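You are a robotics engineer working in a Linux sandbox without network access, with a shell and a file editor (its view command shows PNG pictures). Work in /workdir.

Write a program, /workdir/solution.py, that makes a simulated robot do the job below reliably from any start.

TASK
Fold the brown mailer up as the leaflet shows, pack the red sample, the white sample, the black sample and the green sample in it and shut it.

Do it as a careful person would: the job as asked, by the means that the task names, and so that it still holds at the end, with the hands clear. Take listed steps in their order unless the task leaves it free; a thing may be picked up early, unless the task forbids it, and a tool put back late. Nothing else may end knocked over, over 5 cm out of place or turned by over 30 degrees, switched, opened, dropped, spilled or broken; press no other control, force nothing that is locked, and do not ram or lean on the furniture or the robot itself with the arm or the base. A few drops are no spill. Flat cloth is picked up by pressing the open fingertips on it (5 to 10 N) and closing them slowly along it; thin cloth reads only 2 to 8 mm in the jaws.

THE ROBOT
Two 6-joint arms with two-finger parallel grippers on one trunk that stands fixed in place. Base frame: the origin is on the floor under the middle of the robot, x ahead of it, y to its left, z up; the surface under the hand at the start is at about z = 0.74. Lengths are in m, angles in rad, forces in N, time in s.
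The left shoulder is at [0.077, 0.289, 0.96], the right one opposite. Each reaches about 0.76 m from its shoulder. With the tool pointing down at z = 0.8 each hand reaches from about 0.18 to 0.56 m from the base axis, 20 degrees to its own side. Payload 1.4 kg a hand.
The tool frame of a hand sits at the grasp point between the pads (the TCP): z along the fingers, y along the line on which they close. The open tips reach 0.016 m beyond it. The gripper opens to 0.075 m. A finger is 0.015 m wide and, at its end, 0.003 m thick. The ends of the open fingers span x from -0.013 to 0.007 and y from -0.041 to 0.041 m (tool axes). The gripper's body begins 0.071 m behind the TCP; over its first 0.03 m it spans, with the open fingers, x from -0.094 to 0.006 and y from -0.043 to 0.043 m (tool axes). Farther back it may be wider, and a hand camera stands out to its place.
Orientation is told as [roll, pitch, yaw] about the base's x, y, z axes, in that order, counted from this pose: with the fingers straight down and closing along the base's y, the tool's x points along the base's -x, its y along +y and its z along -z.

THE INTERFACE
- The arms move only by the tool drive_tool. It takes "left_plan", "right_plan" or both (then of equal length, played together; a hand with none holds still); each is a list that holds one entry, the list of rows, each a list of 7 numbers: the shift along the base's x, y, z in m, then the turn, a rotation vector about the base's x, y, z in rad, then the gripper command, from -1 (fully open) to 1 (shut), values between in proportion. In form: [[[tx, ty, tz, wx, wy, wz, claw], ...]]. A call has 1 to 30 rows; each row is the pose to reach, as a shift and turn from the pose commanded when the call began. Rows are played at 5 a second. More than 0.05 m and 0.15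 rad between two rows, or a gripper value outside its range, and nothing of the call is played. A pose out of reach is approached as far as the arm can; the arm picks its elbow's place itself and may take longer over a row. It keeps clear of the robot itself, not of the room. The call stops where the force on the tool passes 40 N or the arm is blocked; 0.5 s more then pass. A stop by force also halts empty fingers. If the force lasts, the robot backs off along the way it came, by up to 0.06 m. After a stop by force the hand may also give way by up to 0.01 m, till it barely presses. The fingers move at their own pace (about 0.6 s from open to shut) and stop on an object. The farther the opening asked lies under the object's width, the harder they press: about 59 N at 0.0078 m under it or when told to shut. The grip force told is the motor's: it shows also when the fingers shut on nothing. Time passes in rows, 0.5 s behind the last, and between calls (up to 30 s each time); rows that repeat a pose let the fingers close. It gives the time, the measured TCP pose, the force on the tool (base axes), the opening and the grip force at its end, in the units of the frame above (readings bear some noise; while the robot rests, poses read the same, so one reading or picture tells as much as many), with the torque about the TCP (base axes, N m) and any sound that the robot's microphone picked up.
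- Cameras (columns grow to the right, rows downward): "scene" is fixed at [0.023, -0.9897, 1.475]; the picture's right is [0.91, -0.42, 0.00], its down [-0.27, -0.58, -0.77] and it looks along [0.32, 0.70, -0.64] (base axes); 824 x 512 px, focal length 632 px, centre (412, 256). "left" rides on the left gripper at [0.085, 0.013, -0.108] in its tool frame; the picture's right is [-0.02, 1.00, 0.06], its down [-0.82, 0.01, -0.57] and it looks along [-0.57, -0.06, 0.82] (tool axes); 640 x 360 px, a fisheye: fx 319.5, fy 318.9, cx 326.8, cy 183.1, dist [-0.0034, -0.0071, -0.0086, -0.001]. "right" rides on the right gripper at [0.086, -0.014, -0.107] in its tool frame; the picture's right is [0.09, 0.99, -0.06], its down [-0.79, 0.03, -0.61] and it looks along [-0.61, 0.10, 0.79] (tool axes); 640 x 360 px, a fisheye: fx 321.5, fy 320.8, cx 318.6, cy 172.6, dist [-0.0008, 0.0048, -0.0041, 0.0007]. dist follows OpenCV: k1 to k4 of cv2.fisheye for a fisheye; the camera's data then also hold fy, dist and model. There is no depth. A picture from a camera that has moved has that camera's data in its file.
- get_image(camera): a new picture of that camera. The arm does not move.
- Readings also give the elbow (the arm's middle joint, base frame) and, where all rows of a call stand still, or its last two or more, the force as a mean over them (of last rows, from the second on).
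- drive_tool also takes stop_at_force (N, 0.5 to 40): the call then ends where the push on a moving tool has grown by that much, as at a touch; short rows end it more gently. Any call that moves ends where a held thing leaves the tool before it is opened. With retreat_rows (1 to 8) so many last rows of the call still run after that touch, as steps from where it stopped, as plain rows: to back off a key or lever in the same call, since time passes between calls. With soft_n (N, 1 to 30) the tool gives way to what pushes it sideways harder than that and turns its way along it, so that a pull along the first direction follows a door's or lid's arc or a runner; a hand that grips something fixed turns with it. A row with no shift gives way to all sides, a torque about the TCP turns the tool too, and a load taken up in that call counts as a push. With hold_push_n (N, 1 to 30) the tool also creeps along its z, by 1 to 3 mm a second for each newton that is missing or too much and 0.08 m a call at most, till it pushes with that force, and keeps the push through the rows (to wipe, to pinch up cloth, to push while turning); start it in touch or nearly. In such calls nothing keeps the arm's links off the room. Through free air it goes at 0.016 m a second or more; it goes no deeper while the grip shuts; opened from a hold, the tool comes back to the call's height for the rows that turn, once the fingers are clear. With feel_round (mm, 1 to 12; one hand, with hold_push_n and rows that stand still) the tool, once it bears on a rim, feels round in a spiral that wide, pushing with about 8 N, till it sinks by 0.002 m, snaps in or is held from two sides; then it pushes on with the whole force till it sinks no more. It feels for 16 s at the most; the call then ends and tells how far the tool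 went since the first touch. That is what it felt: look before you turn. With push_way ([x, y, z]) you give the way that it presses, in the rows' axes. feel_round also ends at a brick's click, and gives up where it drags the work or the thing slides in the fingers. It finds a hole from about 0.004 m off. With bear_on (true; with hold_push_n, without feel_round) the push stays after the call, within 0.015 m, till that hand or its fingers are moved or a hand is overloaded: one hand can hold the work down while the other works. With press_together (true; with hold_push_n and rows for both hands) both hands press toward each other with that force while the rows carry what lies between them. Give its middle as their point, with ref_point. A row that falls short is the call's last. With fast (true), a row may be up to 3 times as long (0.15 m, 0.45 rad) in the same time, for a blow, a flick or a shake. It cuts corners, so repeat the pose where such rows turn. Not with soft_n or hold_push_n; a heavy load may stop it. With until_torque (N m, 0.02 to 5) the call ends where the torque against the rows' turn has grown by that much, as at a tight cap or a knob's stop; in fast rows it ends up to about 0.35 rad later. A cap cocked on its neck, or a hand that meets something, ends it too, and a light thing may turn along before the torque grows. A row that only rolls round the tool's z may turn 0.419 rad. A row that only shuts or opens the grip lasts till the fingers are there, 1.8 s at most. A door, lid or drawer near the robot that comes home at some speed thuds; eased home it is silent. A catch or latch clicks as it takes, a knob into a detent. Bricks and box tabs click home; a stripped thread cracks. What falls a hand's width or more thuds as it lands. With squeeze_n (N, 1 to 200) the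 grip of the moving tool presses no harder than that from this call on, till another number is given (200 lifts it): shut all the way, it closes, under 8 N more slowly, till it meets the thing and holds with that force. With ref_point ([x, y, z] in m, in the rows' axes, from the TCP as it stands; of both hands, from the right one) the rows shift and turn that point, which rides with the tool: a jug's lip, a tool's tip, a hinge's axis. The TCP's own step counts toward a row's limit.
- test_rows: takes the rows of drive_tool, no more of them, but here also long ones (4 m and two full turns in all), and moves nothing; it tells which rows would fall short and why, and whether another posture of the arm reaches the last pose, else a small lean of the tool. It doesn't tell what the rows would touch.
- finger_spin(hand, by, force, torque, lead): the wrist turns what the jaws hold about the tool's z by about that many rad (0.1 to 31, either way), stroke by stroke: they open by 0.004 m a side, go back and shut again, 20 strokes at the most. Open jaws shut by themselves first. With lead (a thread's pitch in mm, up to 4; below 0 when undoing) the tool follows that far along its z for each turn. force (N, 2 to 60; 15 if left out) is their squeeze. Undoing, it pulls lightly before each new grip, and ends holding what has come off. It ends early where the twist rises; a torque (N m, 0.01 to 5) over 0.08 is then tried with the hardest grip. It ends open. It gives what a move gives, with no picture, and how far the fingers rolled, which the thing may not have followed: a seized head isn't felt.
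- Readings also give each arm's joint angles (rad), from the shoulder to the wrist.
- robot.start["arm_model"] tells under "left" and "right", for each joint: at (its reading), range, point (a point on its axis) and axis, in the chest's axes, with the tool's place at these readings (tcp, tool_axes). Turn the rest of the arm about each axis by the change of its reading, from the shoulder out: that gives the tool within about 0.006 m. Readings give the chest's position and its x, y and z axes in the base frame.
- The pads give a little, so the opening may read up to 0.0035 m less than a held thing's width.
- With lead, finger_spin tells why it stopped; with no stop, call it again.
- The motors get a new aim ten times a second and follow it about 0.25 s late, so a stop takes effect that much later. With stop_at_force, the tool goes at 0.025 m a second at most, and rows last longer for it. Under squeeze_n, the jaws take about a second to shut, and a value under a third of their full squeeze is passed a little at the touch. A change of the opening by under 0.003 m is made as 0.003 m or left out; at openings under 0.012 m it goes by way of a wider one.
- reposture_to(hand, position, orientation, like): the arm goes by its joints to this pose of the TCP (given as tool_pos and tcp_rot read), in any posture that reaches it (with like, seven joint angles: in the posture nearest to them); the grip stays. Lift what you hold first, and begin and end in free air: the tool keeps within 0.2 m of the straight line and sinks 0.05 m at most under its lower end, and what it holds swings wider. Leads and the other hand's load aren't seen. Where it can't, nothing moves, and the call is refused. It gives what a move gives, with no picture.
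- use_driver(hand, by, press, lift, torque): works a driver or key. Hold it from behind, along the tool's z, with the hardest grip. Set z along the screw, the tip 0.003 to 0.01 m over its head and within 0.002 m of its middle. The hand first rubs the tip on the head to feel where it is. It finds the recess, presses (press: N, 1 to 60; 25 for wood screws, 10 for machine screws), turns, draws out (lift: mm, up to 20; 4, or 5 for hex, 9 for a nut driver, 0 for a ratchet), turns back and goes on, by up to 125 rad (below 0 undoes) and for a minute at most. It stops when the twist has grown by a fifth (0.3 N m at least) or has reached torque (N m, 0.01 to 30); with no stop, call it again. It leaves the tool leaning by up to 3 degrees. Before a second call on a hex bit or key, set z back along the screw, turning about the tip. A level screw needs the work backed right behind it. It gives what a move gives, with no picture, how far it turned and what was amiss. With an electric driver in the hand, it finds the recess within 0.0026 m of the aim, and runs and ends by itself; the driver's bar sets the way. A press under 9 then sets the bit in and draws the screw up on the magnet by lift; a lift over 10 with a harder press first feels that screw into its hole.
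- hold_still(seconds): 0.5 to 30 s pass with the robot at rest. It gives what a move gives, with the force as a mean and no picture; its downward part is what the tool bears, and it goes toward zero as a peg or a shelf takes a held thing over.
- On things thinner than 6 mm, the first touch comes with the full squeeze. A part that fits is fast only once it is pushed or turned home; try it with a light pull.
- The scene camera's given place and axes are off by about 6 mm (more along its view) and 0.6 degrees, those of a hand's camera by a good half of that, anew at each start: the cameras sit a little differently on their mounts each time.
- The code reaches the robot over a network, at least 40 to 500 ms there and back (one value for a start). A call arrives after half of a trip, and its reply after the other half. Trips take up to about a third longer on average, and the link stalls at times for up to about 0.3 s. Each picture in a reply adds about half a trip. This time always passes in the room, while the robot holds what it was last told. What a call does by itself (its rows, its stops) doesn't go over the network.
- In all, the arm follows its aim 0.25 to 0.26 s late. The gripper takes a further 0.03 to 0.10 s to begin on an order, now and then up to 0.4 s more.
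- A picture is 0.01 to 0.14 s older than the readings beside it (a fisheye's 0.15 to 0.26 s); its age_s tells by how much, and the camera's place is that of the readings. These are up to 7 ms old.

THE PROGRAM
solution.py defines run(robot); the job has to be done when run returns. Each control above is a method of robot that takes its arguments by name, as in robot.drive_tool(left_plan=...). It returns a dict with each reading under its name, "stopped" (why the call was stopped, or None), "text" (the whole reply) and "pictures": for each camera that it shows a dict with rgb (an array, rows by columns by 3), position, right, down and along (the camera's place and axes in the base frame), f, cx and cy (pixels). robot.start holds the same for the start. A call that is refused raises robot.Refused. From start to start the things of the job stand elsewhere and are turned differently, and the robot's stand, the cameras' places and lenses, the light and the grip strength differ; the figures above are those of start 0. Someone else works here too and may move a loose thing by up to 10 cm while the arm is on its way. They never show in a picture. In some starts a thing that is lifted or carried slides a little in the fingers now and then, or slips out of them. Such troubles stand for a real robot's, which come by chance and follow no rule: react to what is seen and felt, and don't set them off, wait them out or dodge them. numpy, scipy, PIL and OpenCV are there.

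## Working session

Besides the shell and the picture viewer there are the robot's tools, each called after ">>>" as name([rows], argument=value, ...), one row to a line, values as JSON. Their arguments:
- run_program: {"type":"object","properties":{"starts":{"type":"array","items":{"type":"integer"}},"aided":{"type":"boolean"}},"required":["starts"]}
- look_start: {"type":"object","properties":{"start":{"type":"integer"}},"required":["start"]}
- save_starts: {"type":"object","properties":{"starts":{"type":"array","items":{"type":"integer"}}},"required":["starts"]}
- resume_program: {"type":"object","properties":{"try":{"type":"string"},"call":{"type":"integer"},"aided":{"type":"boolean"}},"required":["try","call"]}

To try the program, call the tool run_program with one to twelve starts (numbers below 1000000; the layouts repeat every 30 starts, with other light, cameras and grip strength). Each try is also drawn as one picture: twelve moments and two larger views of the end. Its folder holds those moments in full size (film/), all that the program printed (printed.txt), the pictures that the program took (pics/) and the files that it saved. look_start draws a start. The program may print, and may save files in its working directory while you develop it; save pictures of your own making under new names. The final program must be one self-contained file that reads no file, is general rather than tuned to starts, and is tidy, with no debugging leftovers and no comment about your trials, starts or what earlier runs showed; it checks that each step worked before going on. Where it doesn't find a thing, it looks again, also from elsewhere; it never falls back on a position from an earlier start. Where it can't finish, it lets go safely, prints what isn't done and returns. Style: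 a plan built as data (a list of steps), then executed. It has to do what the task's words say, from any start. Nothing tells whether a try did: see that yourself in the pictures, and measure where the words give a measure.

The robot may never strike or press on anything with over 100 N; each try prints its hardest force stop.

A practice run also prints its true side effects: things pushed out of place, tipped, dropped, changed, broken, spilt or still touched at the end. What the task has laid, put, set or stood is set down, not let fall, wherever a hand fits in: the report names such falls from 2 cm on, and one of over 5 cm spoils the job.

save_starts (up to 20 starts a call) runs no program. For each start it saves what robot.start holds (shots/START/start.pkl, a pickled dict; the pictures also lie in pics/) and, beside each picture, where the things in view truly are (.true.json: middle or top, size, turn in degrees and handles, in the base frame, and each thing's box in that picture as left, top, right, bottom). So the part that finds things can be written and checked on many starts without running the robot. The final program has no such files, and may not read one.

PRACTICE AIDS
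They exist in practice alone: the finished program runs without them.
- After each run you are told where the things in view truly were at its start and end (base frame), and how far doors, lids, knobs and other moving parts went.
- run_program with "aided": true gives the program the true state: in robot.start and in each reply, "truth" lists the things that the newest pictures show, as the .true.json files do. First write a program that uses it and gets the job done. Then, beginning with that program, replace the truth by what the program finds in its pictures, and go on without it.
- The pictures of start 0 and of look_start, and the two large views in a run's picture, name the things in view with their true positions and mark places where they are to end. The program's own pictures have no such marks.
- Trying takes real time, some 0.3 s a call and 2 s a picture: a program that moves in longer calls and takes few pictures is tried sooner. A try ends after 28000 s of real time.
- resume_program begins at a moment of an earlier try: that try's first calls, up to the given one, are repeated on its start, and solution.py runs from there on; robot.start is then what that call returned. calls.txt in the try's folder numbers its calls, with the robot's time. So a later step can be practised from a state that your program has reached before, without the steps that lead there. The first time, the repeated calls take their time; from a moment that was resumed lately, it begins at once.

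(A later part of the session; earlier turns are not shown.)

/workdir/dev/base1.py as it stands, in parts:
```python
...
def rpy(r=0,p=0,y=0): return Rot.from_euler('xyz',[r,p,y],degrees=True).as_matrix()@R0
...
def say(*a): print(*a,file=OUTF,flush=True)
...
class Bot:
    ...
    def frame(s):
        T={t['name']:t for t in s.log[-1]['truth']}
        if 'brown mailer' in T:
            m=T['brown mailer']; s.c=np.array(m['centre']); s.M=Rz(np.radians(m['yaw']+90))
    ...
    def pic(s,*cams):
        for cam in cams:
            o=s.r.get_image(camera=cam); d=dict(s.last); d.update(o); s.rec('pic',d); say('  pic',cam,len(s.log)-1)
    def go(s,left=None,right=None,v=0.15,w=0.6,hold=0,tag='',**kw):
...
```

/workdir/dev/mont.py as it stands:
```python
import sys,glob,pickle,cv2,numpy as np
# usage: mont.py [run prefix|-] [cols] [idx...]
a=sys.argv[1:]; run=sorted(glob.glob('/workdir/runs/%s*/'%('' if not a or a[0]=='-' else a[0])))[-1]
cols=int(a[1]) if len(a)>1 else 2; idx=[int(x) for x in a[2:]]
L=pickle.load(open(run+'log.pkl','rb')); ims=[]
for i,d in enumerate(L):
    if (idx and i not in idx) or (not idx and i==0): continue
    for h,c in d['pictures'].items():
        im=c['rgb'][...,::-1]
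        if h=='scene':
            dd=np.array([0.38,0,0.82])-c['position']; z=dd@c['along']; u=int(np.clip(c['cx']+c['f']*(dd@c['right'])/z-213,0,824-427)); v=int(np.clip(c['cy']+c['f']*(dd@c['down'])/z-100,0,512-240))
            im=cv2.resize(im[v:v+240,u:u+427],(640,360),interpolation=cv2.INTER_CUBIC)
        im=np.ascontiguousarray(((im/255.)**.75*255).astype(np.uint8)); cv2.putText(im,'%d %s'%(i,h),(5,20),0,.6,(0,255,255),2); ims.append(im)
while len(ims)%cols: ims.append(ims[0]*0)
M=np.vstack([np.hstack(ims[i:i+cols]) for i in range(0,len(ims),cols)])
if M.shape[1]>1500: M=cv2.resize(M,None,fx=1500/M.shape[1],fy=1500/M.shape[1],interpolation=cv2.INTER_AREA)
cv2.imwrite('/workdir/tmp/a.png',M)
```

>>> run_program(starts=[8], aided=true)

```text
start 8: the program ran to its end; ended at 31 s after 25 calls; force stops 0; side effects: sample box is still touched; sample box right inner is still touched; picture: runs/006_start8/film.png
truly, at the start (base frame, m): brown mailer middle [0.391, -0.007, 0.748], turned -92.0 degrees; red sample middle [0.28, 0.346, 0.756], turned 0.0 degrees; brown mailer inside top [0.395, -0.007, 0.75], turned -92.0 degrees; white sample middle [0.41, -0.377, 0.756], turned -148.0 degrees; black sample middle [0.283, -0.264, 0.756], turned 177.0 degrees; green sample middle [0.507, 0.285, 0.756], turned -67.0 degrees; brown mailer left front ear middle [0.302, 0.125, 0.748], turned to -0.0 degrees (shut 90.0, open 0.0); brown mailer right front ear middle [0.293, -0.132, 0.748], turned to -0.0 degrees (shut 90.0, open 0.0); brown mailer right outer wall middle [0.387, -0.142, 0.748], turned to 0.0 degrees (shut 90.0, open 0.0); brown mailer right wall top middle [0.386, -0.176, 0.748], turned to 0.0 degrees (shut 90.0,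 open 0.0); brown mailer left outer wall middle [0.396, 0.128, 0.748], turned to 0.0 degrees (shut 90.0, open 0.0); brown mailer left wall top middle [0.397, 0.163, 0.748], turned to 0.0 degrees (shut 90.0, open 0.0); brown mailer right inner wall middle [0.385, -0.211, 0.748], turned to 0.0 degrees (shut 90.0, open 0.0); brown mailer left inner wall middle [0.398, 0.197, 0.748], turned to 0.0 degrees (shut 90.0, open 0.0); brown mailer front wall middle [0.296, -0.003, 0.748], turned to 0.0 degrees (shut 90.0, open 0.0); brown mailer right back ear middle [0.481, -0.138, 0.748], turned to 0.0 degrees (shut 90.0, open 0.0)
truly, at the end (base frame, m): brown mailer middle [0.392, -0.005, 0.748], turned -92.0 degrees; red sample middle [0.28, 0.346, 0.756], turned 0.0 degrees; brown mailer inside top [0.396, -0.005, 0.75], turned -92.0 degrees; white sample middle [0.41, -0.377, 0.756], turned -148.0 degrees; black sample middle [0.283, -0.264, 0.756], turned 177.0 degrees; green sample middle [0.507, 0.285, 0.756], turned -67.0 degrees; brown mailer right inner wall middle [0.385, -0.209, 0.748], turned to 0.0 degrees (shut 90.0, open 0.0); brown mailer right wall top middle [0.386, -0.175, 0.748], turned to -0.0 degrees (shut 90.0, open 0.0); brown mailer right outer wall middle [0.387, -0.14, 0.748], turned to 0.0 degrees (shut 90.0, open 0.0); brown mailer left outer wall middle [0.396, 0.13, 0.748], turned to 0.0 degrees (shut 90.0, open 0.0); brown mailer back wall middle [0.487, -0.008, 0.748], turned to 0.0 degrees (shut 90.0, open 0.0); brown mailer front wall middle [0.296, -0.002, 0.748], turned to 0.0 degrees (shut 90.0, open 0.0); brown mailer right front ear middle [0.293, -0.13, 0.748], turned to 0.0 degrees (shut 90.0, open 0.0); brown mailer right back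 ear middle [0.481, -0.137, 0.748], turned to 0.0 degrees (shut 90.0, open 0.0); brown mailer left wall top middle [0.397, 0.165, 0.748], turned to -0.0 degrees (shut 90.0, open 0.0); brown mailer left back ear middle [0.49, 0.12, 0.748], turned to 0.0 degrees (shut 90.0, open 0.0)
truly, parts that move: brown mailer left front ear turns from 90 (shut) to 0 (open) degrees: -0 at the start, -0 to -0 on the way, 0 at the end; brown mailer right front ear turns from 90 (shut) to 0 (open) degrees: -0 at the start, -0 to -0 on the way, 0 at the end; brown mailer right outer wall turns from 90 (shut) to 0 (open) degrees: 0 at the start, 0 to 7.4 on the way, 0 at the end; brown mailer right wall top turns from 90 (shut) to 0 (open) degrees: 0 at the start, -0.3 to 9.5 on the way, -0 at the end; brown mailer left outer wall turns from 90 (shut) to 0 (open) degrees: 0 at the start, 0 to 0 on the way, 0 at the end; brown mailer left wall top turns from 90 (shut) to 0 (open) degrees: 0 at the start, 0 to 0 on the way, -0 at the end; brown mailer right inner wall turns from 90 (shut) to 0 (open) degrees: 0 at the start, -0.1 to 9 on the way, 0 at the end; brown mailer left inner wall turns from 90 (shut) to 0 (open) degrees: 0 at the start, 0 to 0 on the way, 0 at the end
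```

```bash
cd /workdir; cat $(ls -d runs/*/ | tail -1)out.txt; python3 dev/mont.py - 3
```

```text
1  l tip [-1.3 42.7 43.2] err [-1.1  2.7  3.3] F [-4.6  3.4  1. ] op 0.0  |[0.391, -0.007, 0.748] -92.0 0
1  r tip [  -2.  -210.    41.7] err [-2.1  0.3 -1.3] F [-0.6 -0.3  0.9] op 70.0  |[0.391, -0.007, 0.748] -92.0 0
2  l tip [-0.4 42.1  1.8] err [ 10.9 -10.5  47.7] F [ 1.4 -1.  19.5] op 0.0  |[0.391, -0.007, 0.748] -92.0 0
2  r tip [   1.1 -211.6    1.3] err [ 1.5 -0.9  1.4] F [ 0.2  0.  -0.3] op 70.0  |[0.391, -0.007, 0.748] -92.0 0
3  r tip [  -0.2 -195.     2. ] err [ -5.5 -25.   -3.1] F [-2.2 -5.1  0.2] op 70.6  |[0.391, -0.007, 0.748] -92.0 0
  pic right 4
5 a15 r tip [  -0.1 -194.8   12.6] err [ -4.2 -21.1  -7.5] F [ 1.4 -4.7 -0.8] op 70.4 RI1 RO3 RT2 |[0.391, -0.007, 0.748] -92.0 0
6 a30 r tip [  -0.5 -192.6   26.9] err [ -3.8 -22.2  -6.1] F [-0.5 -3.4 -1. ] op 70.4 RI5 RO6 RT6 |[0.391, -0.007, 0.748] -92.0 0
7 a45 r tip [  -0.7 -188.    38.3] err [ -3.2 -23.3  -5.4] F [ 0.4 -5.3 -0.1] op 70.6 RI9 RO7 RT10 |[0.391, -0.007, 0.748] -92.0 0
  pic right 8
9 release r tip [  -2.4 -198.7   62.2] err [-2.5 -1.5 -3.1] F [-1.  -0.7 -2. ] op 70.0  |[0.391, -0.007, 0.748] -92.0 0
10 down r tip [   0.5 -224.4    2.5] err [ 0.4 -1.1  0.9] F [0.3 0.6 1.3] op 70.0  |[0.391, -0.007, 0.748] -92.0 0
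  pic right 11
12 under r tip [   7.5 -207.9   26.2] err [  6.3 -17.1  -0.3] F [-0.1 -7.9  7.1] op 70.0  |[0.392, -0.005, 0.748] -92.0 0
  pic right 13
14 A10 r tip [   4.9 -195.    34.1] err [  4.1 -10.6  -8.9] F [ 1.7 -0.8 -0.1] op 70.0  |[0.392, -0.005, 0.748] -92.0 0
15 back r tip [  -0.3 -187.7   30. ] err [-0.4 -2.   1.1] F [-0.8  0.   1.1] op 70.0  |[0.392, -0.005, 0.748] -92.0 0
16 A20 r tip [  -0.7 -182.1   55.7] err [-0.8 -2.7 -5.4] F [-0.2  0.1 -2.9] op 70.0  |[0.392, -0.005, 0.748] -92.0 0
17 back r tip [  -0.8 -185.2   29.7] err [-0.8  0.4  0.8] F [-1.3  0.   1.9] op 70.0  |[0.392, -0.005, 0.748] -92.0 0
18 A30 r tip [  -0.3 -173.9   72.2] err [-0.4 -2.3 -5.5] F [ 1.3 -0.2 -1. ] op 70.0  |[0.392, -0.005, 0.748] -92.0 0
19 back r tip [   1.  -184.9   29.8] err [1.  0.6 0.9] F [-0.8  0.9  1.9] op 70.0  |[0.392, -0.005, 0.748] -92.0 0
20 A45 r tip [  -0.2 -156.3   94.5] err [-0.3 -1.4 -5. ] F [ 0.7  0.1 -1.3] op 70.0  |[0.392, -0.005, 0.748] -92.0 0
21 back r tip [   0.9 -183.3   30.2] err [1.  2.2 1.3] F [-3.3  1.5  1.6] op 70.0  |[0.392, -0.005, 0.748] -92.0 0
22 A60 r tip [  -2.1 -133.3  113. ] err [-2.1 -0.2 -3.2] F [ 0.9 -0.6 -1.6] op 70.0  |[0.392, -0.005, 0.748] -92.0 0
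23 back r tip [  -1.4 -184.    30.2] err [-1.2  1.5  1.2] F [-1.6  0.1  2.8] op 70.0  |[0.392, -0.005, 0.748] -92.0 0
  pic right 24
  pic scene 25
```

View /workdir/tmp/a.png

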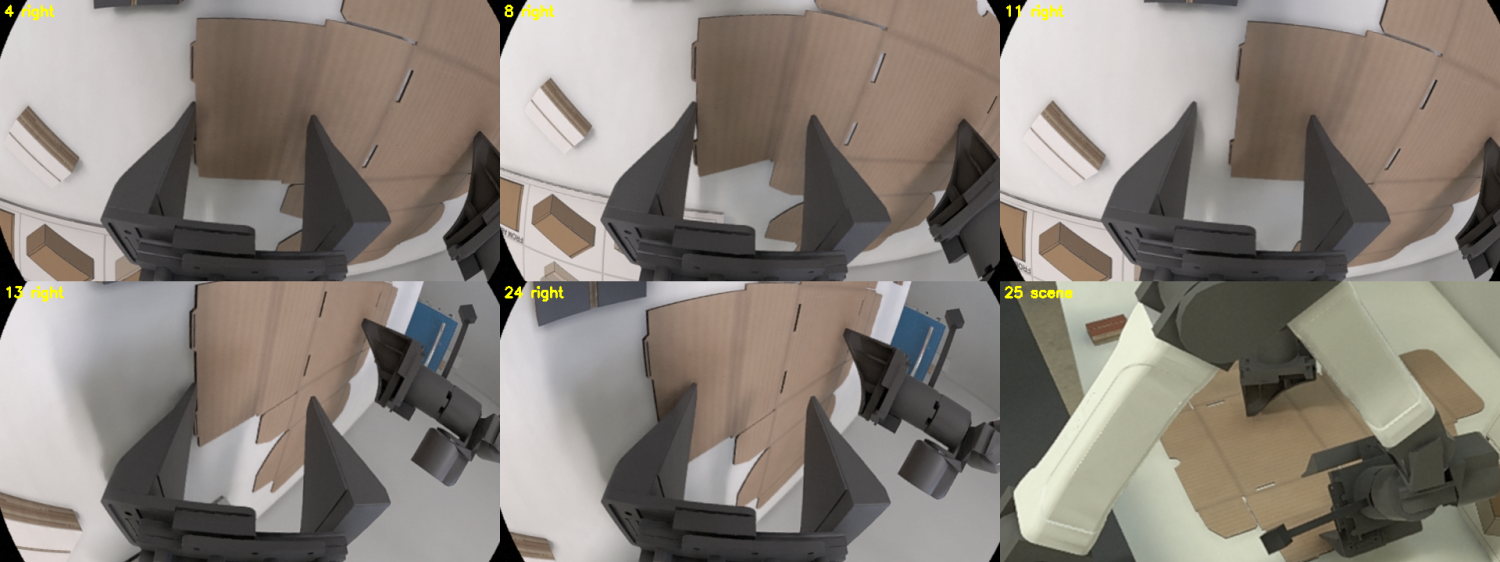

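```bash
cd /workdir; cat > dev/e2.py <<'E'
def main(b):
    P=b.P
    RL=rpy(0,0,-10); RR=rpy(5,0,0); g=70; pt=(0,-g/2,16)
    b.go(left=P((30,70,40),RL),right=P((0,-245,40),RR,g,pt))
    b.go(left=[P((30,70,2),RL),P((30,70,2),RL,F=(0,0,-20))],right=[P((5,-245,0),RR,g,pt),P((5,-245,-1.5),RR,g,pt,F=(0,0,-1))],hold=2)
    b.go(right=[P((5,-233,-1.5),RR,g,pt,F=(0,0,-1)),P((5,-233,-1.5),RR,g,pt,F=(0,5,-1))],hold=2)
    b.pic('right')
    def chain(a,F=4,out=0):
        a=np.radians(a); e=np.array([-103,0.])+sum(l*np.array([-np.cos(t),np.sin(t)]) for l,t in ((63,.75*a),(7,1.75*a),(60+out,2.75*a)))
        d=np.array([-140,0])-e; d*=F/np.linalg.norm(d)
        return P((5,e[0],e[1]-1.5),RR,g,pt,F=(0,*d))
    for a in (8,16,24): b.go(right=[chain(a-5),chain(a-2.5),chain(a)],tag='a%d'%a)
    b.go(right=chain(32,1,-15),tag='32')
    b.pic('right')
    for a in (24,16,8): b.go(right=chain(a,0,-15),tag='back%d'%a)
    b.go(right=chain(8,0,20),tag='out'); b.go(right=chain(8,0,20),hold=20,tag='wait')
    b.pic('right')
    RF=rpy(5,0,90)
    b.go(right=[P((0,-250,130),RR,g,pt),P((-140,-30,130),RF,g,pt)],left=[P((30,70,2),RL),P((30,70,40),RL),P((40,20,40),RL),P((40,20,2),RL),P((40,20,2),RL,F=(0,0,-22))])
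    b.pic('right'); b.frame()
    b.go(right=[P((-140,20,30),RF,g,pt),P((-140,20,-1.5),RF,g,pt,F=(0,0,-1))],hold=2)
    def arc(a,r=62.5,F=5): a=np.radians(a); return P((-64-r*np.cos(a),20,r*np.sin(a)-1.5),RF,g,pt,F=(F*np.cos(a),0,-F*np.sin(a)))
    b.go(right=[P((-126,20,-1.5),RF,g,pt,F=(0,0,-1)),P((-126,20,-1.5),RF,g,pt,F=(6,0,-1))],hold=2)
    for a in (15,30,45): b.go(right=[arc(a-10),arc(a-5),arc(a)],tag='a%d'%a)
    b.pic('right')
    b.go(right=arc(45,85,0),tag='release',hold=2)
    b.go(right=arc(2,85,0),tag='down',hold=2)
    b.pic('right')
E
cat dev/kin.py dev/base1.py dev/e2.py > solution.py
```

```text
(no output)
```

>>> run_program(starts=[8], aided=true)

```text
start 8: the program ran to its end; ended at 33 s after 26 calls; force stops 0; side effects: none; picture: runs/007_start8/film.png
truly, at the start (base frame, m): brown mailer middle [0.391, -0.007, 0.748], turned -92.0 degrees; red sample middle [0.28, 0.346, 0.756], turned 0.0 degrees; brown mailer inside top [0.395, -0.007, 0.75], turned -92.0 degrees; white sample middle [0.41, -0.377, 0.756], turned -148.0 degrees; black sample middle [0.283, -0.264, 0.756], turned 177.0 degrees; green sample middle [0.507, 0.285, 0.756], turned -67.0 degrees; brown mailer left front ear middle [0.302, 0.125, 0.748], turned to -0.0 degrees (shut 90.0, open 0.0); brown mailer right front ear middle [0.293, -0.132, 0.748], turned to -0.0 degrees (shut 90.0, open 0.0); brown mailer right outer wall middle [0.387, -0.142, 0.748], turned to 0.0 degrees (shut 90.0, open 0.0); brown mailer right wall top middle [0.386, -0.176, 0.748], turned to 0.0 degrees (shut 90.0, open 0.0); brown mailer left outer wall middle [0.396, 0.128, 0.748], turned to 0.0 degrees (shut 90.0, open 0.0); brown mailer left wall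 top middle [0.397, 0.163, 0.748], turned to 0.0 degrees (shut 90.0, open 0.0); brown mailer right inner wall middle [0.385, -0.211, 0.748], turned to 0.0 degrees (shut 90.0, open 0.0); brown mailer left inner wall middle [0.398, 0.197, 0.748], turned to 0.0 degrees (shut 90.0, open 0.0); brown mailer front wall middle [0.296, -0.003, 0.748], turned to 0.0 degrees (shut 90.0, open 0.0); brown mailer right back ear middle [0.481, -0.138, 0.748], turned to 0.0 degrees (shut 90.0, open 0.0)
truly, at the end (base frame, m): brown mailer middle [0.391, -0.007, 0.748], turned -92.0 degrees; red sample middle [0.28, 0.346, 0.756], turned 0.0 degrees; brown mailer inside top [0.395, -0.007, 0.75], turned -92.0 degrees; white sample middle [0.41, -0.377, 0.756], turned -148.0 degrees; black sample middle [0.283, -0.264, 0.756], turned 177.0 degrees; green sample middle [0.507, 0.285, 0.756], turned -67.0 degrees; brown mailer front wall middle [0.296, -0.003, 0.748], turned to -0.0 degrees (shut 90.0, open 0.0); brown mailer left outer wall middle [0.396, 0.128, 0.748], turned to 0.0 degrees (shut 90.0, open 0.0); brown mailer left back ear middle [0.49, 0.119, 0.748], turned to 0.0 degrees (shut 90.0, open 0.0); brown mailer back wall middle [0.487, -0.01, 0.748], turned to 0.0 degrees (shut 90.0, open 0.0); brown mailer left wall top middle [0.397, 0.163, 0.748], turned to -0.0 degrees (shut 90.0, open 0.0); brown mailer left front ear middle [0.302, 0.125, 0.748], turned to 0.0 degrees (shut 90.0, open 0.0); brown mailer left inner wall middle [0.398, 0.197, 0.748], turned to -0.0 degrees (shut 90.0, open 0.0); brown mailer right front ear middle [0.293, -0.132, 0.748], turned to -0.0 degrees (shut 90.0, open 0.0); brown mailer left lid wing middle [0.586, 0.102, 0.748], turned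 to 0.0 degrees (shut 90.0, open 0.0); brown mailer lid middle [0.581, -0.013, 0.748], turned to -0.0 degrees (shut 90.0, open 0.0)
truly, parts that move: brown mailer left front ear turns from 90 (shut) to 0 (open) degrees: -0 at the start, -0 to -0 on the way, 0 at the end; brown mailer right front ear turns from 90 (shut) to 0 (open) degrees: -0 at the start, -0 to -0 on the way, -0 at the end; brown mailer right outer wall turns from 90 (shut) to 0 (open) degrees: 0 at the start, 0 to 12.1 on the way, 0.8 at the end; brown mailer right wall top turns from 90 (shut) to 0 (open) degrees: 0 at the start, 0 to 11.4 on the way, 0.2 at the end; brown mailer left outer wall turns from 90 (shut) to 0 (open) degrees: 0 at the start, 0 to 0 on the way, 0 at the end; brown mailer left wall top turns from 90 (shut) to 0 (open) degrees: 0 at the start, 0 to 0 on the way, -0 at the end; brown mailer right inner wall turns from 90 (shut) to 0 (open) degrees: 0 at the start, 0 to 10.6 on the way, 0.4 at the end; brown mailer left inner wall turns from 90 (shut) to 0 (open) degrees: 0 at the start, 0 to 0 on the way, -0 at the end
```

```bash
cd /workdir; cat $(ls -d runs/*/ | tail -1)out.txt; python3 dev/mont.py - 3
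```

```text
1  l tip [26.6 70.8 43.2] err [-3.2  0.9  3.3] F [-5.9  3.2  0.9] op 0.0  |[0.391, -0.007, 0.748] -92.0 0
1  r tip [  -0.6 -210.6   42.3] err [-0.7 -0.4 -0.7] F [-1.2 -0.2  1. ] op 70.0  |[0.391, -0.007, 0.748] -92.0 0
2  l tip [28.5 70.6  1.2] err [ 13.1 -13.7  54.1] F [ 0.3 -1.1 18.4] op 0.0  |[0.391, -0.007, 0.748] -92.0 0
2  r tip [   5.3 -210.4    1.8] err [0.8 0.3 2. ] F [ 0.2  0.5 -0.1] op 70.0  |[0.391, -0.007, 0.748] -92.0 0
3  r tip [   4.8 -195.3    2. ] err [ -4.4 -20.6  -2. ] F [-1.2 -4.9  0.1] op 70.4  |[0.392, -0.007, 0.748] -92.0 0
  pic right 4
5 a8 r tip [   4.6 -193.7   26.3] err [ -3.5 -17.8  -6.5] F [ 2.7 -1.1 -1.8] op 70.2 RI4 RO6 RT4 |[0.391, -0.007, 0.748] -92.0 0
6 a16 r tip [   4.8 -183.7   52.3] err [ -2.5 -18.2  -4.9] F [-0.4 -4.1  0.9] op 70.4 RI11 RO12 RT11 |[0.391, -0.007, 0.748] -92.0 0
7 a24 r tip [   5.7 -153.6   72.5] err [-0.5 -5.1 -2.7] F [-4.  -1.2  0. ] op 70.0 RO1 |[0.391, -0.007, 0.748] -92.0 0
8 32 r tip [   5.8 -130.1   78.1] err [ 0.5 -0.   2. ] F [-1.9 -0.2  1.6] op 70.0 RO1 |[0.391, -0.007, 0.748] -92.0 0
  pic right 9
10 back24 r tip [   4.6 -150.8   67.3] err [-0.3  0.7  0.5] F [0.9 0.1 0.5] op 70.0 RO1 |[0.391, -0.007, 0.748] -92.0 0
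11 back16 r tip [   4.6 -167.7   50.9] err [-0.5  0.5  1.7] F [0.3 1.  1.4] op 70.0 RO1 |[0.391, -0.007, 0.748] -92.0 0
12 back8 r tip [   3.8 -178.1   26.6] err [-1.2  1.2 -0.1] F [3.  0.9 0.8] op 70.0 RO1 |[0.391, -0.007, 0.748] -92.0 0
13 out r tip [   3.5 -210.3   37. ] err [-1.5  1.5 -2.7] F [ 1.4  0.6 -0.9] op 70.0 RO1 |[0.391, -0.007, 0.748] -92.0 0
14 wait r tip [   3.6 -210.2   36.8] err [-1.4  1.6 -2.9] F [ 1.1  0.6 -0.5] op 70.0 RO1 |[0.391, -0.007, 0.748] -92.0 0
  pic right 15
   NOTE ['left hand out of reach, approached as far as the arm can: row 20 (row 20: the arm would meet the other arm; short by 0.015 m and 0.0 rad)']
   STOPPED  None
16  l tip [34.5 61.5 42.5] err [0. 0. 0.] F [-3.2  2.3 -0.7] op 0.0  |[0.391, -0.007, 0.748] -92.0 0
16  r tip [-175.   -29.6  133.6] err [0. 0. 0.] F [ 0.6  0.8 -0.3] op 70.0  |[0.391, -0.007, 0.748] -92.0 0
  pic right 17
   NOTE ["right hand out of reach, approached as far as the arm can: row 4 (row 4: the arm would meet the robot's body; short by 0.014 m and 0.0 rad)"]
   STOPPED  None
18  r tip [-174.1   12.9   46.6] err [0. 0. 0.] F [-0.3 -2.3  0.3] op 70.0  |[0.391, -0.007, 0.748] -92.0 0
   NOTE ["right hand out of reach, approached as far as the arm can: row 1 (row 1: the arm would meet the robot's body; short by 0.023 m and 0.0 rad)"]
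   STOPPED  None
19  r tip [-174.4   12.8   44.9] err [0. 0. 0.] F [-0.6 -0.8  0.3] op 70.0  |[0.391, -0.007, 0.748] -92.0 0
20 a15 r tip [-131.2   28.    14. ] err [-0.5  1.4 -3.4] F [-0.6  0.4 -0.2] op 70.0  |[0.391, -0.007, 0.748] -92.0 0
21 a30 r tip [-128.    25.4   24.6] err [-0.4  0.1 -4.8] F [ 0.9  2.3 -1.6] op 70.0  |[0.391, -0.007, 0.748] -92.0 0
22 a45 r tip [-122.7   23.9   34.6] err [-0.3 -0.1 -4.8] F [-0.5 -0.3 -0.7] op 70.0  |[0.391, -0.007, 0.748] -92.0 0
  pic right 23
24 release r tip [-156.2   21.4   57.7] err [ 2.7  1.3 -3.9] F [0.9 0.3 0.2] op 70.0  |[0.391, -0.007, 0.748] -92.0 0
   NOTE ["right hand out of reach, approached as far as the arm can: row 2 (row 2: the arm would meet the robot's body; short by 0.012 m and 0.0 rad)"]
   STOPPED down None
25 down r tip [-168.2   22.3   36. ] err [0. 0. 0.] F [-0.1  0.3  1. ] op 70.0  |[0.391, -0.007, 0.748] -92.0 0
  pic right 26
```

View /workdir/tmp/a.png

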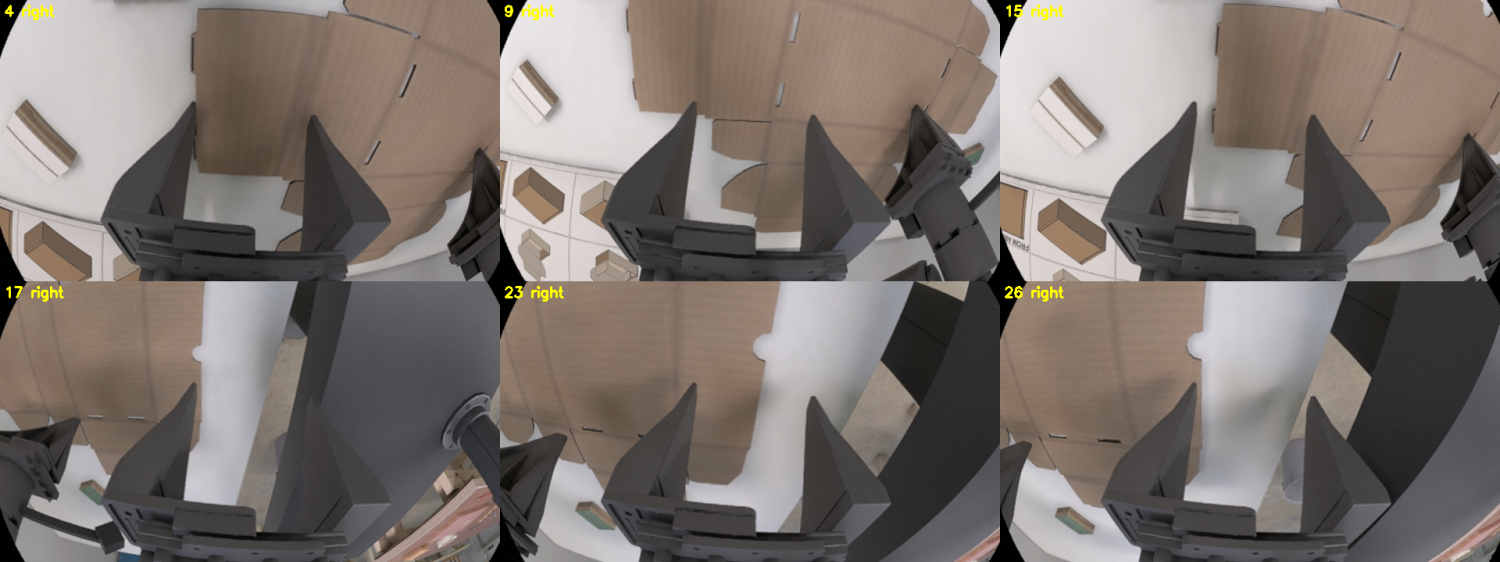

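```bash
cd /workdir; cat > dev/e2.py <<'E'
def main(b):
    P=b.P
    RL=rpy(-15,0,-10); g=60; pt=(0,g/2,16); Y=-70
    def arc(a,r=62.5,F=5,t=None,Fz=0): 
        R=rpy(a if t is None else t,0,90); a=np.radians(a); return P((-64-r*np.cos(a),Y,r*np.sin(a)-1.5),R,g,pt,F=(F*np.cos(a),0,Fz-F*np.sin(a)))
    b.go(left=P((-30,70,40),RL),right=P((-138,Y,40),rpy(0,0,90),g,pt))
    b.go(left=[P((-30,70,2),RL),P((-30,70,2),RL,F=(0,0,-25))],right=arc(0,74,0,-5,-1),hold=2)
    b.go(right=[arc(0,62.5,0,-5,-1),arc(0,62.5,4,-5,-1)],hold=2)
    b.pic('right')
    for a in (15,30,45): b.go(right=[arc(x,F=4,t=x-5) for x in (a-10,a-5,a)],tag='a%d'%a)
    b.pic('right','left')
    b.go(right=arc(45,85,0,40),tag='release',hold=2)
    b.go(right=arc(2,85,0,-10),tag='down',hold=2)
    b.pic('right')
E
cat dev/kin.py dev/base1.py dev/e2.py > solution.py
```

```text
(no output)
```

>>> run_program(starts=[8], aided=true)

```text
start 8: the program ran to its end; ended at 16 s after 12 calls; force stops 0; side effects: sample box is still touched; picture: runs/008_start8/film.png
truly, at the start (base frame, m): brown mailer middle [0.391, -0.007, 0.748], turned -92.0 degrees; red sample middle [0.28, 0.346, 0.756], turned 0.0 degrees; brown mailer inside top [0.395, -0.007, 0.75], turned -92.0 degrees; white sample middle [0.41, -0.377, 0.756], turned -148.0 degrees; black sample middle [0.283, -0.264, 0.756], turned 177.0 degrees; green sample middle [0.507, 0.285, 0.756], turned -67.0 degrees; brown mailer left front ear middle [0.302, 0.125, 0.748], turned to -0.0 degrees (shut 90.0, open 0.0); brown mailer right front ear middle [0.293, -0.132, 0.748], turned to -0.0 degrees (shut 90.0, open 0.0); brown mailer right outer wall middle [0.387, -0.142, 0.748], turned to 0.0 degrees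 (shut 90.0, open 0.0); brown mailer right wall top middle [0.386, -0.176, 0.748], turned to 0.0 degrees (shut 90.0, open 0.0); brown mailer left outer wall middle [0.396, 0.128, 0.748], turned to 0.0 degrees (shut 90.0, open 0.0); brown mailer left wall top middle [0.397, 0.163, 0.748], turned to 0.0 degrees (shut 90.0, open 0.0); brown mailer right inner wall middle [0.385, -0.211, 0.748], turned to 0.0 degrees (shut 90.0, open 0.0); brown mailer left inner wall middle [0.398, 0.197, 0.748], turned to 0.0 degrees (shut 90.0, open 0.0); brown mailer front wall middle [0.296, -0.003, 0.748], turned to 0.0 degrees (shut 90.0, open 0.0); brown mailer right back ear middle [0.481, -0.138, 0.748], turned to 0.0 degrees (shut 90.0, open 0.0)
truly, at the end (base frame, m): brown mailer middle [0.393, -0.006, 0.748], turned -91.0 degrees; brown mailer inside top [0.397, -0.006, 0.75], turned -91.0 degrees; white sample middle [0.41, -0.377, 0.756], turned -148.0 degrees; black sample middle [0.283, -0.264, 0.756], turned 177.0 degrees; green sample middle [0.507, 0.285, 0.756], turned -67.0 degrees; brown mailer right front ear middle [0.297, -0.133, 0.748], turned to 0.0 degrees (shut 90.0, open 0.0); brown mailer left outer wall middle [0.396, 0.129, 0.748], turned to 0.0 degrees (shut 90.0, open 0.0); brown mailer front wall middle [0.298, -0.004, 0.748], turned to 0.1 degrees (shut 90.0, open 0.0); brown mailer left front ear middle [0.301, 0.124, 0.748], turned to 0.0 degrees (shut 90.0, open 0.0); brown mailer left wall top middle [0.396, 0.164, 0.748], turned to -0.0 degrees (shut 90.0, open 0.0); brown mailer left inner wall middle [0.397, 0.198, 0.748], turned to -0.0 degrees (shut 90.0, open 0.0); brown mailer left back ear middle [0.49, 0.121, 0.748], turned to 0.0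 degrees (shut 90.0, open 0.0); brown mailer right outer wall middle [0.391, -0.141, 0.748], turned to 0.0 degrees (shut 90.0, open 0.0); brown mailer back wall middle [0.489, -0.008, 0.748], turned to -0.0 degrees (shut 90.0, open 0.0); brown mailer right wall top middle [0.39, -0.176, 0.748], turned to 0.0 degrees (shut 90.0, open 0.0); brown mailer right inner wall middle [0.389, -0.21, 0.748], turned to 0.0 degrees (shut 90.0, open 0.0)
truly, parts that move: brown mailer left front ear turns from 90 (shut) to 0 (open) degrees: -0 at the start, -0 to -0 on the way, 0 at the end; brown mailer right front ear turns from 90 (shut) to 0 (open) degrees: -0 at the start, -0 to -0 on the way, 0 at the end; brown mailer right outer wall turns from 90 (shut) to 0 (open) degrees: 0 at the start, 0 to 0 on the way, 0 at the end; brown mailer right wall top turns from 90 (shut) to 0 (open) degrees: 0 at the start, 0 to 0 on the way, 0 at the end; brown mailer left outer wall turns from 90 (shut) to 0 (open) degrees: 0 at the start, 0 to 0 on the way, 0 at the end; brown mailer left wall top turns from 90 (shut) to 0 (open) degrees: 0 at the start, 0 to 0 on the way, -0 at the end; brown mailer right inner wall turns from 90 (shut) to 0 (open) degrees: 0 at the start, 0 to 0 on the way, 0 at the end; brown mailer left inner wall turns from 90 (shut) to 0 (open) degrees: 0 at the start, 0 to 0 on the way, -0 at the end
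```

```bash
cd /workdir; cat $(ls -d runs/*/ | tail -1)out.txt; python3 dev/mont.py - 2
```

```text
1  l tip [-31.8  69.8  42.3] err [-1.7 -0.2  2.4] F [-0.6  0.2  0.9] op 0.0  |[0.391, -0.007, 0.748] -92.0 0
1  r tip [-107.8  -70.7   41.5] err [ 0.1 -0.7  1.5] F [ 1.   0.4 -0.2] op 60.0  |[0.391, -0.007, 0.748] -92.0 0
2  l tip [-32.3  74.    0.2] err [ 16.6 -34.4  53.7] F [ 0.3 -0.8 25.1] op 0.0  |[0.391, -0.007, 0.748] -92.0 0
2  r tip [-107.5  -69.6    2.5] err [1.8 0.7 2.9] F [ 0.1 -0.2  0. ] op 60.0  |[0.391, -0.007, 0.748] -92.0 0
3  r tip [-93.8 -70.8   3. ] err [-20.4  -8.   -2.1] F [-4.8 -0.9  4. ] op 60.4  |[0.393, -0.006, 0.748] -91.0 0
  pic right 4
5 a15 r tip [-71.8 -62.5  10.4] err [-3.7 -0.5  1.6] F [ 0.7 -0.4  1.5] op 60.0  |[0.393, -0.006, 0.748] -91.0 0
6 a30 r tip [-65.  -62.5  12.6] err [0.1 1.  4.1] F [-3.8 -2.2  1.7] op 60.0  |[0.393, -0.006, 0.748] -91.0 0
   NOTE ['the right forearm leant on something, up to 7 N']
7 a45 r tip [-62.6 -64.2  20.1] err [ 1.   1.4 13.2] F [-3.2 -2.   4.7] op 59.8  |[0.393, -0.006, 0.748] -91.0 0
  pic right 8
  pic left 9
10 release r tip [-102.3  -73.6   35. ] err [-1.3 -3.5 -4.3] F [ 0.9  1.1 -0.4] op 60.0  |[0.393, -0.006, 0.748] -91.0 0
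11 down r tip [-119.5  -70.     5.9] err [ 0.1 -0.  -0.8] F [ 0.5 -0.2 -0.2] op 60.0  |[0.393, -0.006, 0.748] -91.0 0
  pic right 12
```

View /workdir/tmp/a.png

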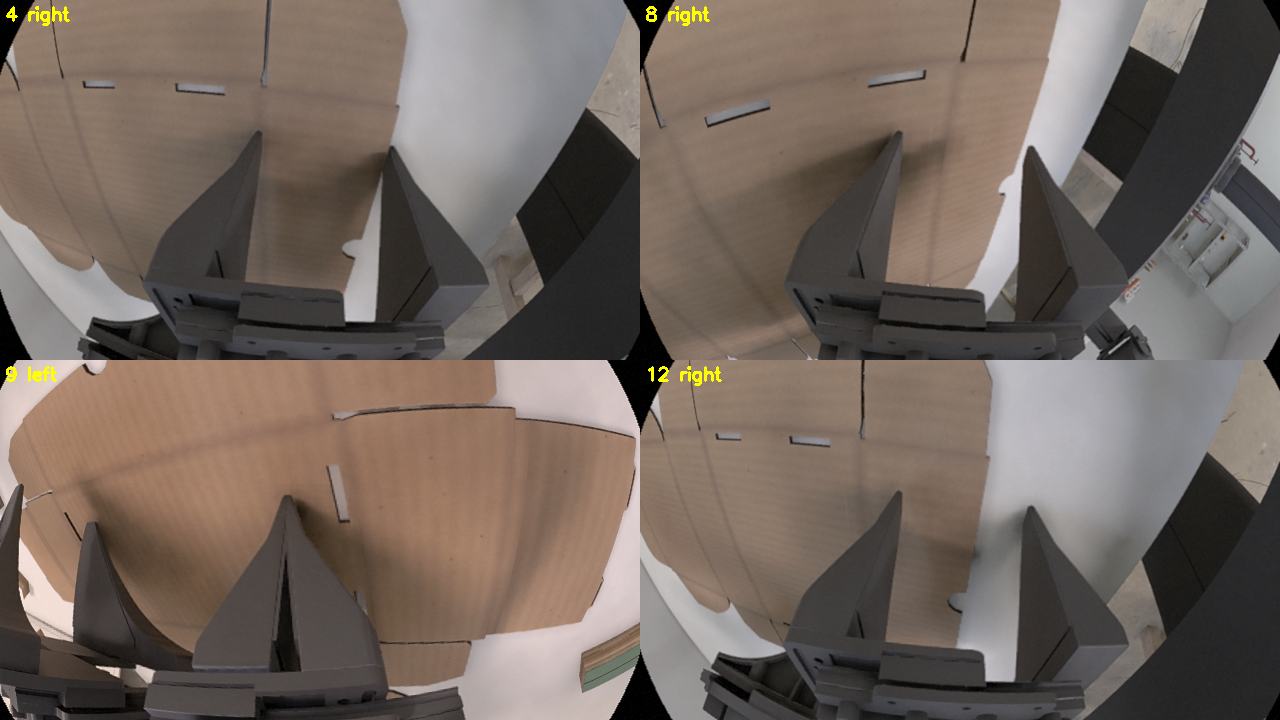

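```bash
cd /workdir; cat > dev/e2.py <<'E'
def main(b):
    P=b.P
    RL=rpy(-15,0,-10); Y=-60
    b.go(left=P((-10,60,40),RL),right=P((-140,Y,40),rpy(0,0,90)))
    b.go(left=[P((-10,60,2),RL),P((-10,60,2),RL,F=(0,0,-30))])
    b.pic('right')
    def trial(name,hinge,n,L,Rf,g,pt,N,angs,one=True):
        b.frame(); n=np.array([*n,0.]); up=np.array([0,0,1.]); H=np.array([*hinge,-1.5])
        def arc(a,r=L,F=0,Fz=0,dz=0):
            d=n*np.cos(np.radians(a))+up*np.sin(np.radians(a)); return P(H+r*d+up*dz,Rf(a),g,pt,F=-F*d+up*Fz)
        say(name)
        b.go(right=[arc(0,L+12,dz=40),arc(0,L+12,dz=5),arc(0,L+12,Fz=-2),arc(0,L,0,-2),arc(0,L,N,-2)],hold=1,tag='push')
        if one: b.go(right=[arc(a,L,N) for a in angs],v=.24,w=.7,tag='lift')
        else:
            for a in angs: b.go(right=arc(a,L,N),tag='a%d'%a)
        b.pic('right')
        b.go(right=[arc(angs[-1],L+20),arc(0,L+20,dz=70)],tag='release')
    trial('outer face',(-64,Y),(-1,0),62.5,lambda a:rpy(a*.5,0,90),0,(0,-3,16),5,(15,30,45))
    trial('ear outer face',(-90,-100),(0,-1),60,lambda a:rpy(-a*.5,0,0),0,(0,3,16),4,(15,30,45))
    trial('chain outer face',(0,-140),(0,-1),93,lambda a:rpy(-a*.5,0,0),0,(0,3,16),4,(15,30,45,60))
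    trial('back ear outer face slow',(90,-100),(0,-1),60,lambda a:rpy(-a*.3,0,0),0,(0,3,16),4,(10,20,30,40,50),False)
    trial('front slant',(-64,Y),(-1,0),62.5,lambda a:rpy(0,0,0),0,(-4,0,16),5,(15,30,45))
E
cat dev/kin.py dev/base1.py dev/e2.py > solution.py
```

```text
(no output)
```

>>> run_program(starts=[8], aided=true)

```text
start 8: the program ran to its end; ended at 40 s after 27 calls; force stops 0; side effects: sample box is still touched; picture: runs/009_start8/film.png
truly, at the start (base frame, m): brown mailer middle [0.391, -0.007, 0.748], turned -92.0 degrees; red sample middle [0.28, 0.346, 0.756], turned 0.0 degrees; brown mailer inside top [0.395, -0.007, 0.75], turned -92.0 degrees; white sample middle [0.41, -0.377, 0.756], turned -148.0 degrees; black sample middle [0.283, -0.264, 0.756], turned 177.0 degrees; green sample middle [0.507, 0.285, 0.756], turned -67.0 degrees; brown mailer left front ear middle [0.302, 0.125, 0.748], turned to -0.0 degrees (shut 90.0, open 0.0); brown mailer right front ear middle [0.293, -0.132, 0.748], turned to -0.0 degrees (shut 90.0, open 0.0); brown mailer right outer wall middle [0.387, -0.142, 0.748], turned to 0.0 degrees (shut 90.0, open 0.0); brown mailer right wall top middle [0.386, -0.176, 0.748], turned to 0.0 degrees (shut 90.0, open 0.0); brown mailer left outer wall middle [0.396, 0.128, 0.748], turned to 0.0 degrees (shut 90.0, open 0.0); brown mailer left wall top middle [0.397, 0.163, 0.748], turned to 0.0 degrees (shut 90.0, open 0.0); brown mailer right inner wall middle [0.385, -0.211, 0.748], turned to 0.0 degrees (shut 90.0, open 0.0); brown mailer left inner wall middle [0.398, 0.197, 0.748], turned to 0.0 degrees (shut 90.0, open 0.0); brown mailer front wall middle [0.296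, -0.003, 0.748], turned to 0.0 degrees (shut 90.0, open 0.0); brown mailer right back ear middle [0.481, -0.138, 0.748], turned to 0.0 degrees (shut 90.0, open 0.0)
truly, at the end (base frame, m): brown mailer middle [0.392, -0.006, 0.748], turned -92.0 degrees; red sample middle [0.28, 0.346, 0.756], turned 0.0 degrees; brown mailer inside top [0.396, -0.006, 0.75], turned -92.0 degrees; white sample middle [0.41, -0.377, 0.756], turned -148.0 degrees; black sample middle [0.283, -0.264, 0.756], turned 177.0 degrees; green sample middle [0.507, 0.285, 0.756], turned -67.0 degrees; brown mailer left outer wall middle [0.396, 0.129, 0.748], turned to 0.0 degrees (shut 90.0, open 0.0); brown mailer left wall top middle [0.397, 0.164, 0.748], turned to -0.0 degrees (shut 90.0, open 0.0); brown mailer left front ear middle [0.302, 0.125, 0.749], turned to 0.0 degrees (shut 90.0, open 0.0); brown mailer right front ear middle [0.294, -0.131, 0.756], turned to 15.2 degrees (shut 90.0, open 0.0); brown mailer front wall middle [0.297, -0.003, 0.749], turned to 1.0 degrees (shut 90.0, open 0.0); brown mailer left back ear middle [0.49, 0.12, 0.748], turned to 0.0 degrees (shut 90.0, open 0.0); brown mailer back wall middle [0.488, -0.009, 0.748], turned to 0.0 degrees (shut 90.0, open 0.0); brown mailer left inner wall middle [0.398, 0.198, 0.748], turned to -0.0 degrees (shut 90.0, open 0.0); brown mailer right outer wall middle [0.388, -0.141, 0.749], turned to 0.6 degrees (shut 90.0, open 0.0); brown mailer right wall top middle [0.387, -0.176, 0.749], turned to -0.0 degrees (shut 90.0, open 0.0)
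truly, parts that move: brown mailer left front ear turns from 90 (shut) to 0 (open) degrees: -0 at the start, -0 to -0 on the way, 0 at the end; brown mailer right front ear turns from 90 (shut) to 0 (open) degrees: -0 at the start, -0 to 40.5 on the way, 15.2 at the end; brown mailer right outer wall turns from 90 (shut) to 0 (open) degrees: 0 at the start, 0 to 0.7 on the way, 0.6 at the end; brown mailer right wall top turns from 90 (shut) to 0 (open) degrees: 0 at the start, 0 to 0 on the way, -0 at the end; brown mailer left outer wall turns from 90 (shut) to 0 (open) degrees: 0 at the start, 0 to 0 on the way, 0 at the end; brown mailer left wall top turns from 90 (shut) to 0 (open) degrees: 0 at the start, 0 to 0 on the way, -0 at the end; brown mailer right inner wall turns from 90 (shut) to 0 (open) degrees: 0 at the start, 0 to 0.2 on the way, 0.2 at the end; brown mailer left inner wall turns from 90 (shut) to 0 (open) degrees: 0 at the start, 0 to 0 on the way, -0 at the end
```

```bash
cd /workdir; cat $(ls -d runs/*/ | tail -1)out.txt; python3 dev/mont.py - 3
```

```text
1  l tip [-12.7  60.4  42.6] err [-2.7  0.3  2.7] F [-2.6  1.2  1. ] op 0.0  |[0.391, -0.007, 0.748] -92.0 0
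1  r tip [-138.6  -60.5   42.4] err [ 1.4 -0.5  2.4] F [-2.3 -2.3  1.5] op 0.0  |[0.391, -0.007, 0.748] -92.0 0
2  l tip [-13.3  64.   -0.8] err [ 23.  -44.   69.6] F [-0.9 -1.2 28.4] op 0.0  |[0.392, -0.006, 0.748] -92.0 0
  pic right 3
outer face
4 push r tip [-129.8  -60.1   -0.2] err [-28.5  -8.8  -0.5] F [-6.3 -0.2  3.5] op 0.0  |[0.392, -0.006, 0.748] -92.0 0
5 lift r tip [-88.2 -54.   32.7] err [-4.6 -1.6  0.2] F [-4.6 -2.7 -0.1] op 0.0  |[0.392, -0.006, 0.748] -92.0 0
  pic right 6
7 release r tip [-150.7  -61.2   65.7] err [-1.4 -1.1 -2.8] F [ 1.3  2.4 -0.8] op 0.0  |[0.392, -0.006, 0.748] -92.0 0
ear outer face
8 push r tip [ -90.  -158.8   -1.1] err [ -8.3 -15.4  -0.4] F [-1.5 -4.6  3.2] op 0.0  |[0.392, -0.006, 0.748] -92.0 0
9 lift r tip [ -92.2 -144.6   38.5] err [ -9.8 -18.6   4. ] F [-2.5 -4.7  1.7] op 0.0 RFE40 |[0.392, -0.006, 0.748] -92.0 0
  pic right 10
11 release r tip [ -92.4 -185.    66.6] err [-2.5 -1.6 -2. ] F [ 2.2  1.  -0.8] op 0.0 RFE15 |[0.392, -0.006, 0.748] -92.0 0
chain outer face
12 push r tip [  -0.2 -234.5   -1.8] err [ -3.  -16.9   1.2] F [-0.3 -4.   3.1] op 0.0  |[0.392, -0.006, 0.748] -92.0 0
13 lift r tip [   1.5 -172.5   66.4] err [-2.8  1.  -1.5] F [-3.7 -2.1  0.2] op 0.0 RFE15 RO1 |[0.392, -0.006, 0.748] -92.0 0
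  pic right 14
15 release r tip [  -2.6 -255.5   65.5] err [-2.5  0.9 -3.1] F [2.2 0.5 0. ] op 0.0 RO1 |[0.392, -0.006, 0.748] -92.0 0
back ear outer face slow
16 push r tip [  90.1 -158.1   -1.4] err [ -1.8 -17.5   2.8] F [-0.9 -4.6  2.4] op 0.0 RO1 |[0.392, -0.006, 0.748] -92.0 0
17 a10 r tip [  90.1 -157.7    7.1] err [ -2.9 -18.6  -2.2] F [ 0.5 -1.8 -0.1] op 0.0 RBE7 RO1 |[0.392, -0.006, 0.748] -92.0 0
18 a20 r tip [  89.6 -155.7   15.8] err [ -3.3 -18.6  -1. ] F [-2.9 -3.7 -0.2] op 0.0 RBE16 RO1 |[0.392, -0.006, 0.748] -92.0 0
19 a30 r tip [  89.2 -152.8   23.5] err [ -3.5 -18.7  -0.3] F [-3.3 -3.8  1. ] op 0.0 RBE24 RO1 |[0.392, -0.006, 0.748] -92.0 0
20 a40 r tip [  89.1 -147.9   32.3] err [ -3.1 -17.9   2.4] F [-4.6 -4.9  0.5] op 0.0 RBE34 RO1 |[0.392, -0.006, 0.748] -92.0 0
21 a50 r tip [  88.8 -142.2   40.9] err [ -3.4 -17.5   5.8] F [ 2.9 -1.8  1. ] op 0.0 RBE43 RO1 |[0.392, -0.006, 0.748] -92.0 0
  pic right 22
23 release r tip [  86.9 -182.2   63.3] err [-2.9  1.3 -5.3] F [-3.8 -0.6 -0.8] op 0.0 RBE17 RO1 |[0.392, -0.006, 0.748] -92.0 0
front slant
24 push r tip [-133.2  -61.4   -0.3] err [-36.6  -9.4   1.4] F [-5.  -1.5  2.9] op 0.0 RFE15 RO1 |[0.392, -0.006, 0.748] -92.0 0
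25 lift r tip [-94.7 -52.7  36.8] err [-6.5  3.2 -1.2] F [-1.9 -2.8  0. ] op 0.0 F1 RFE15 RO1 |[0.392, -0.006, 0.748] -92.0 0
  pic right 26
27 release r tip [-149.6  -60.2   66. ] err [ 0.8  0.  -2.5] F [1.7 2.4 0.5] op 0.0 F1 RFE15 RO1 |[0.392, -0.006, 0.748] -92.0 0
```

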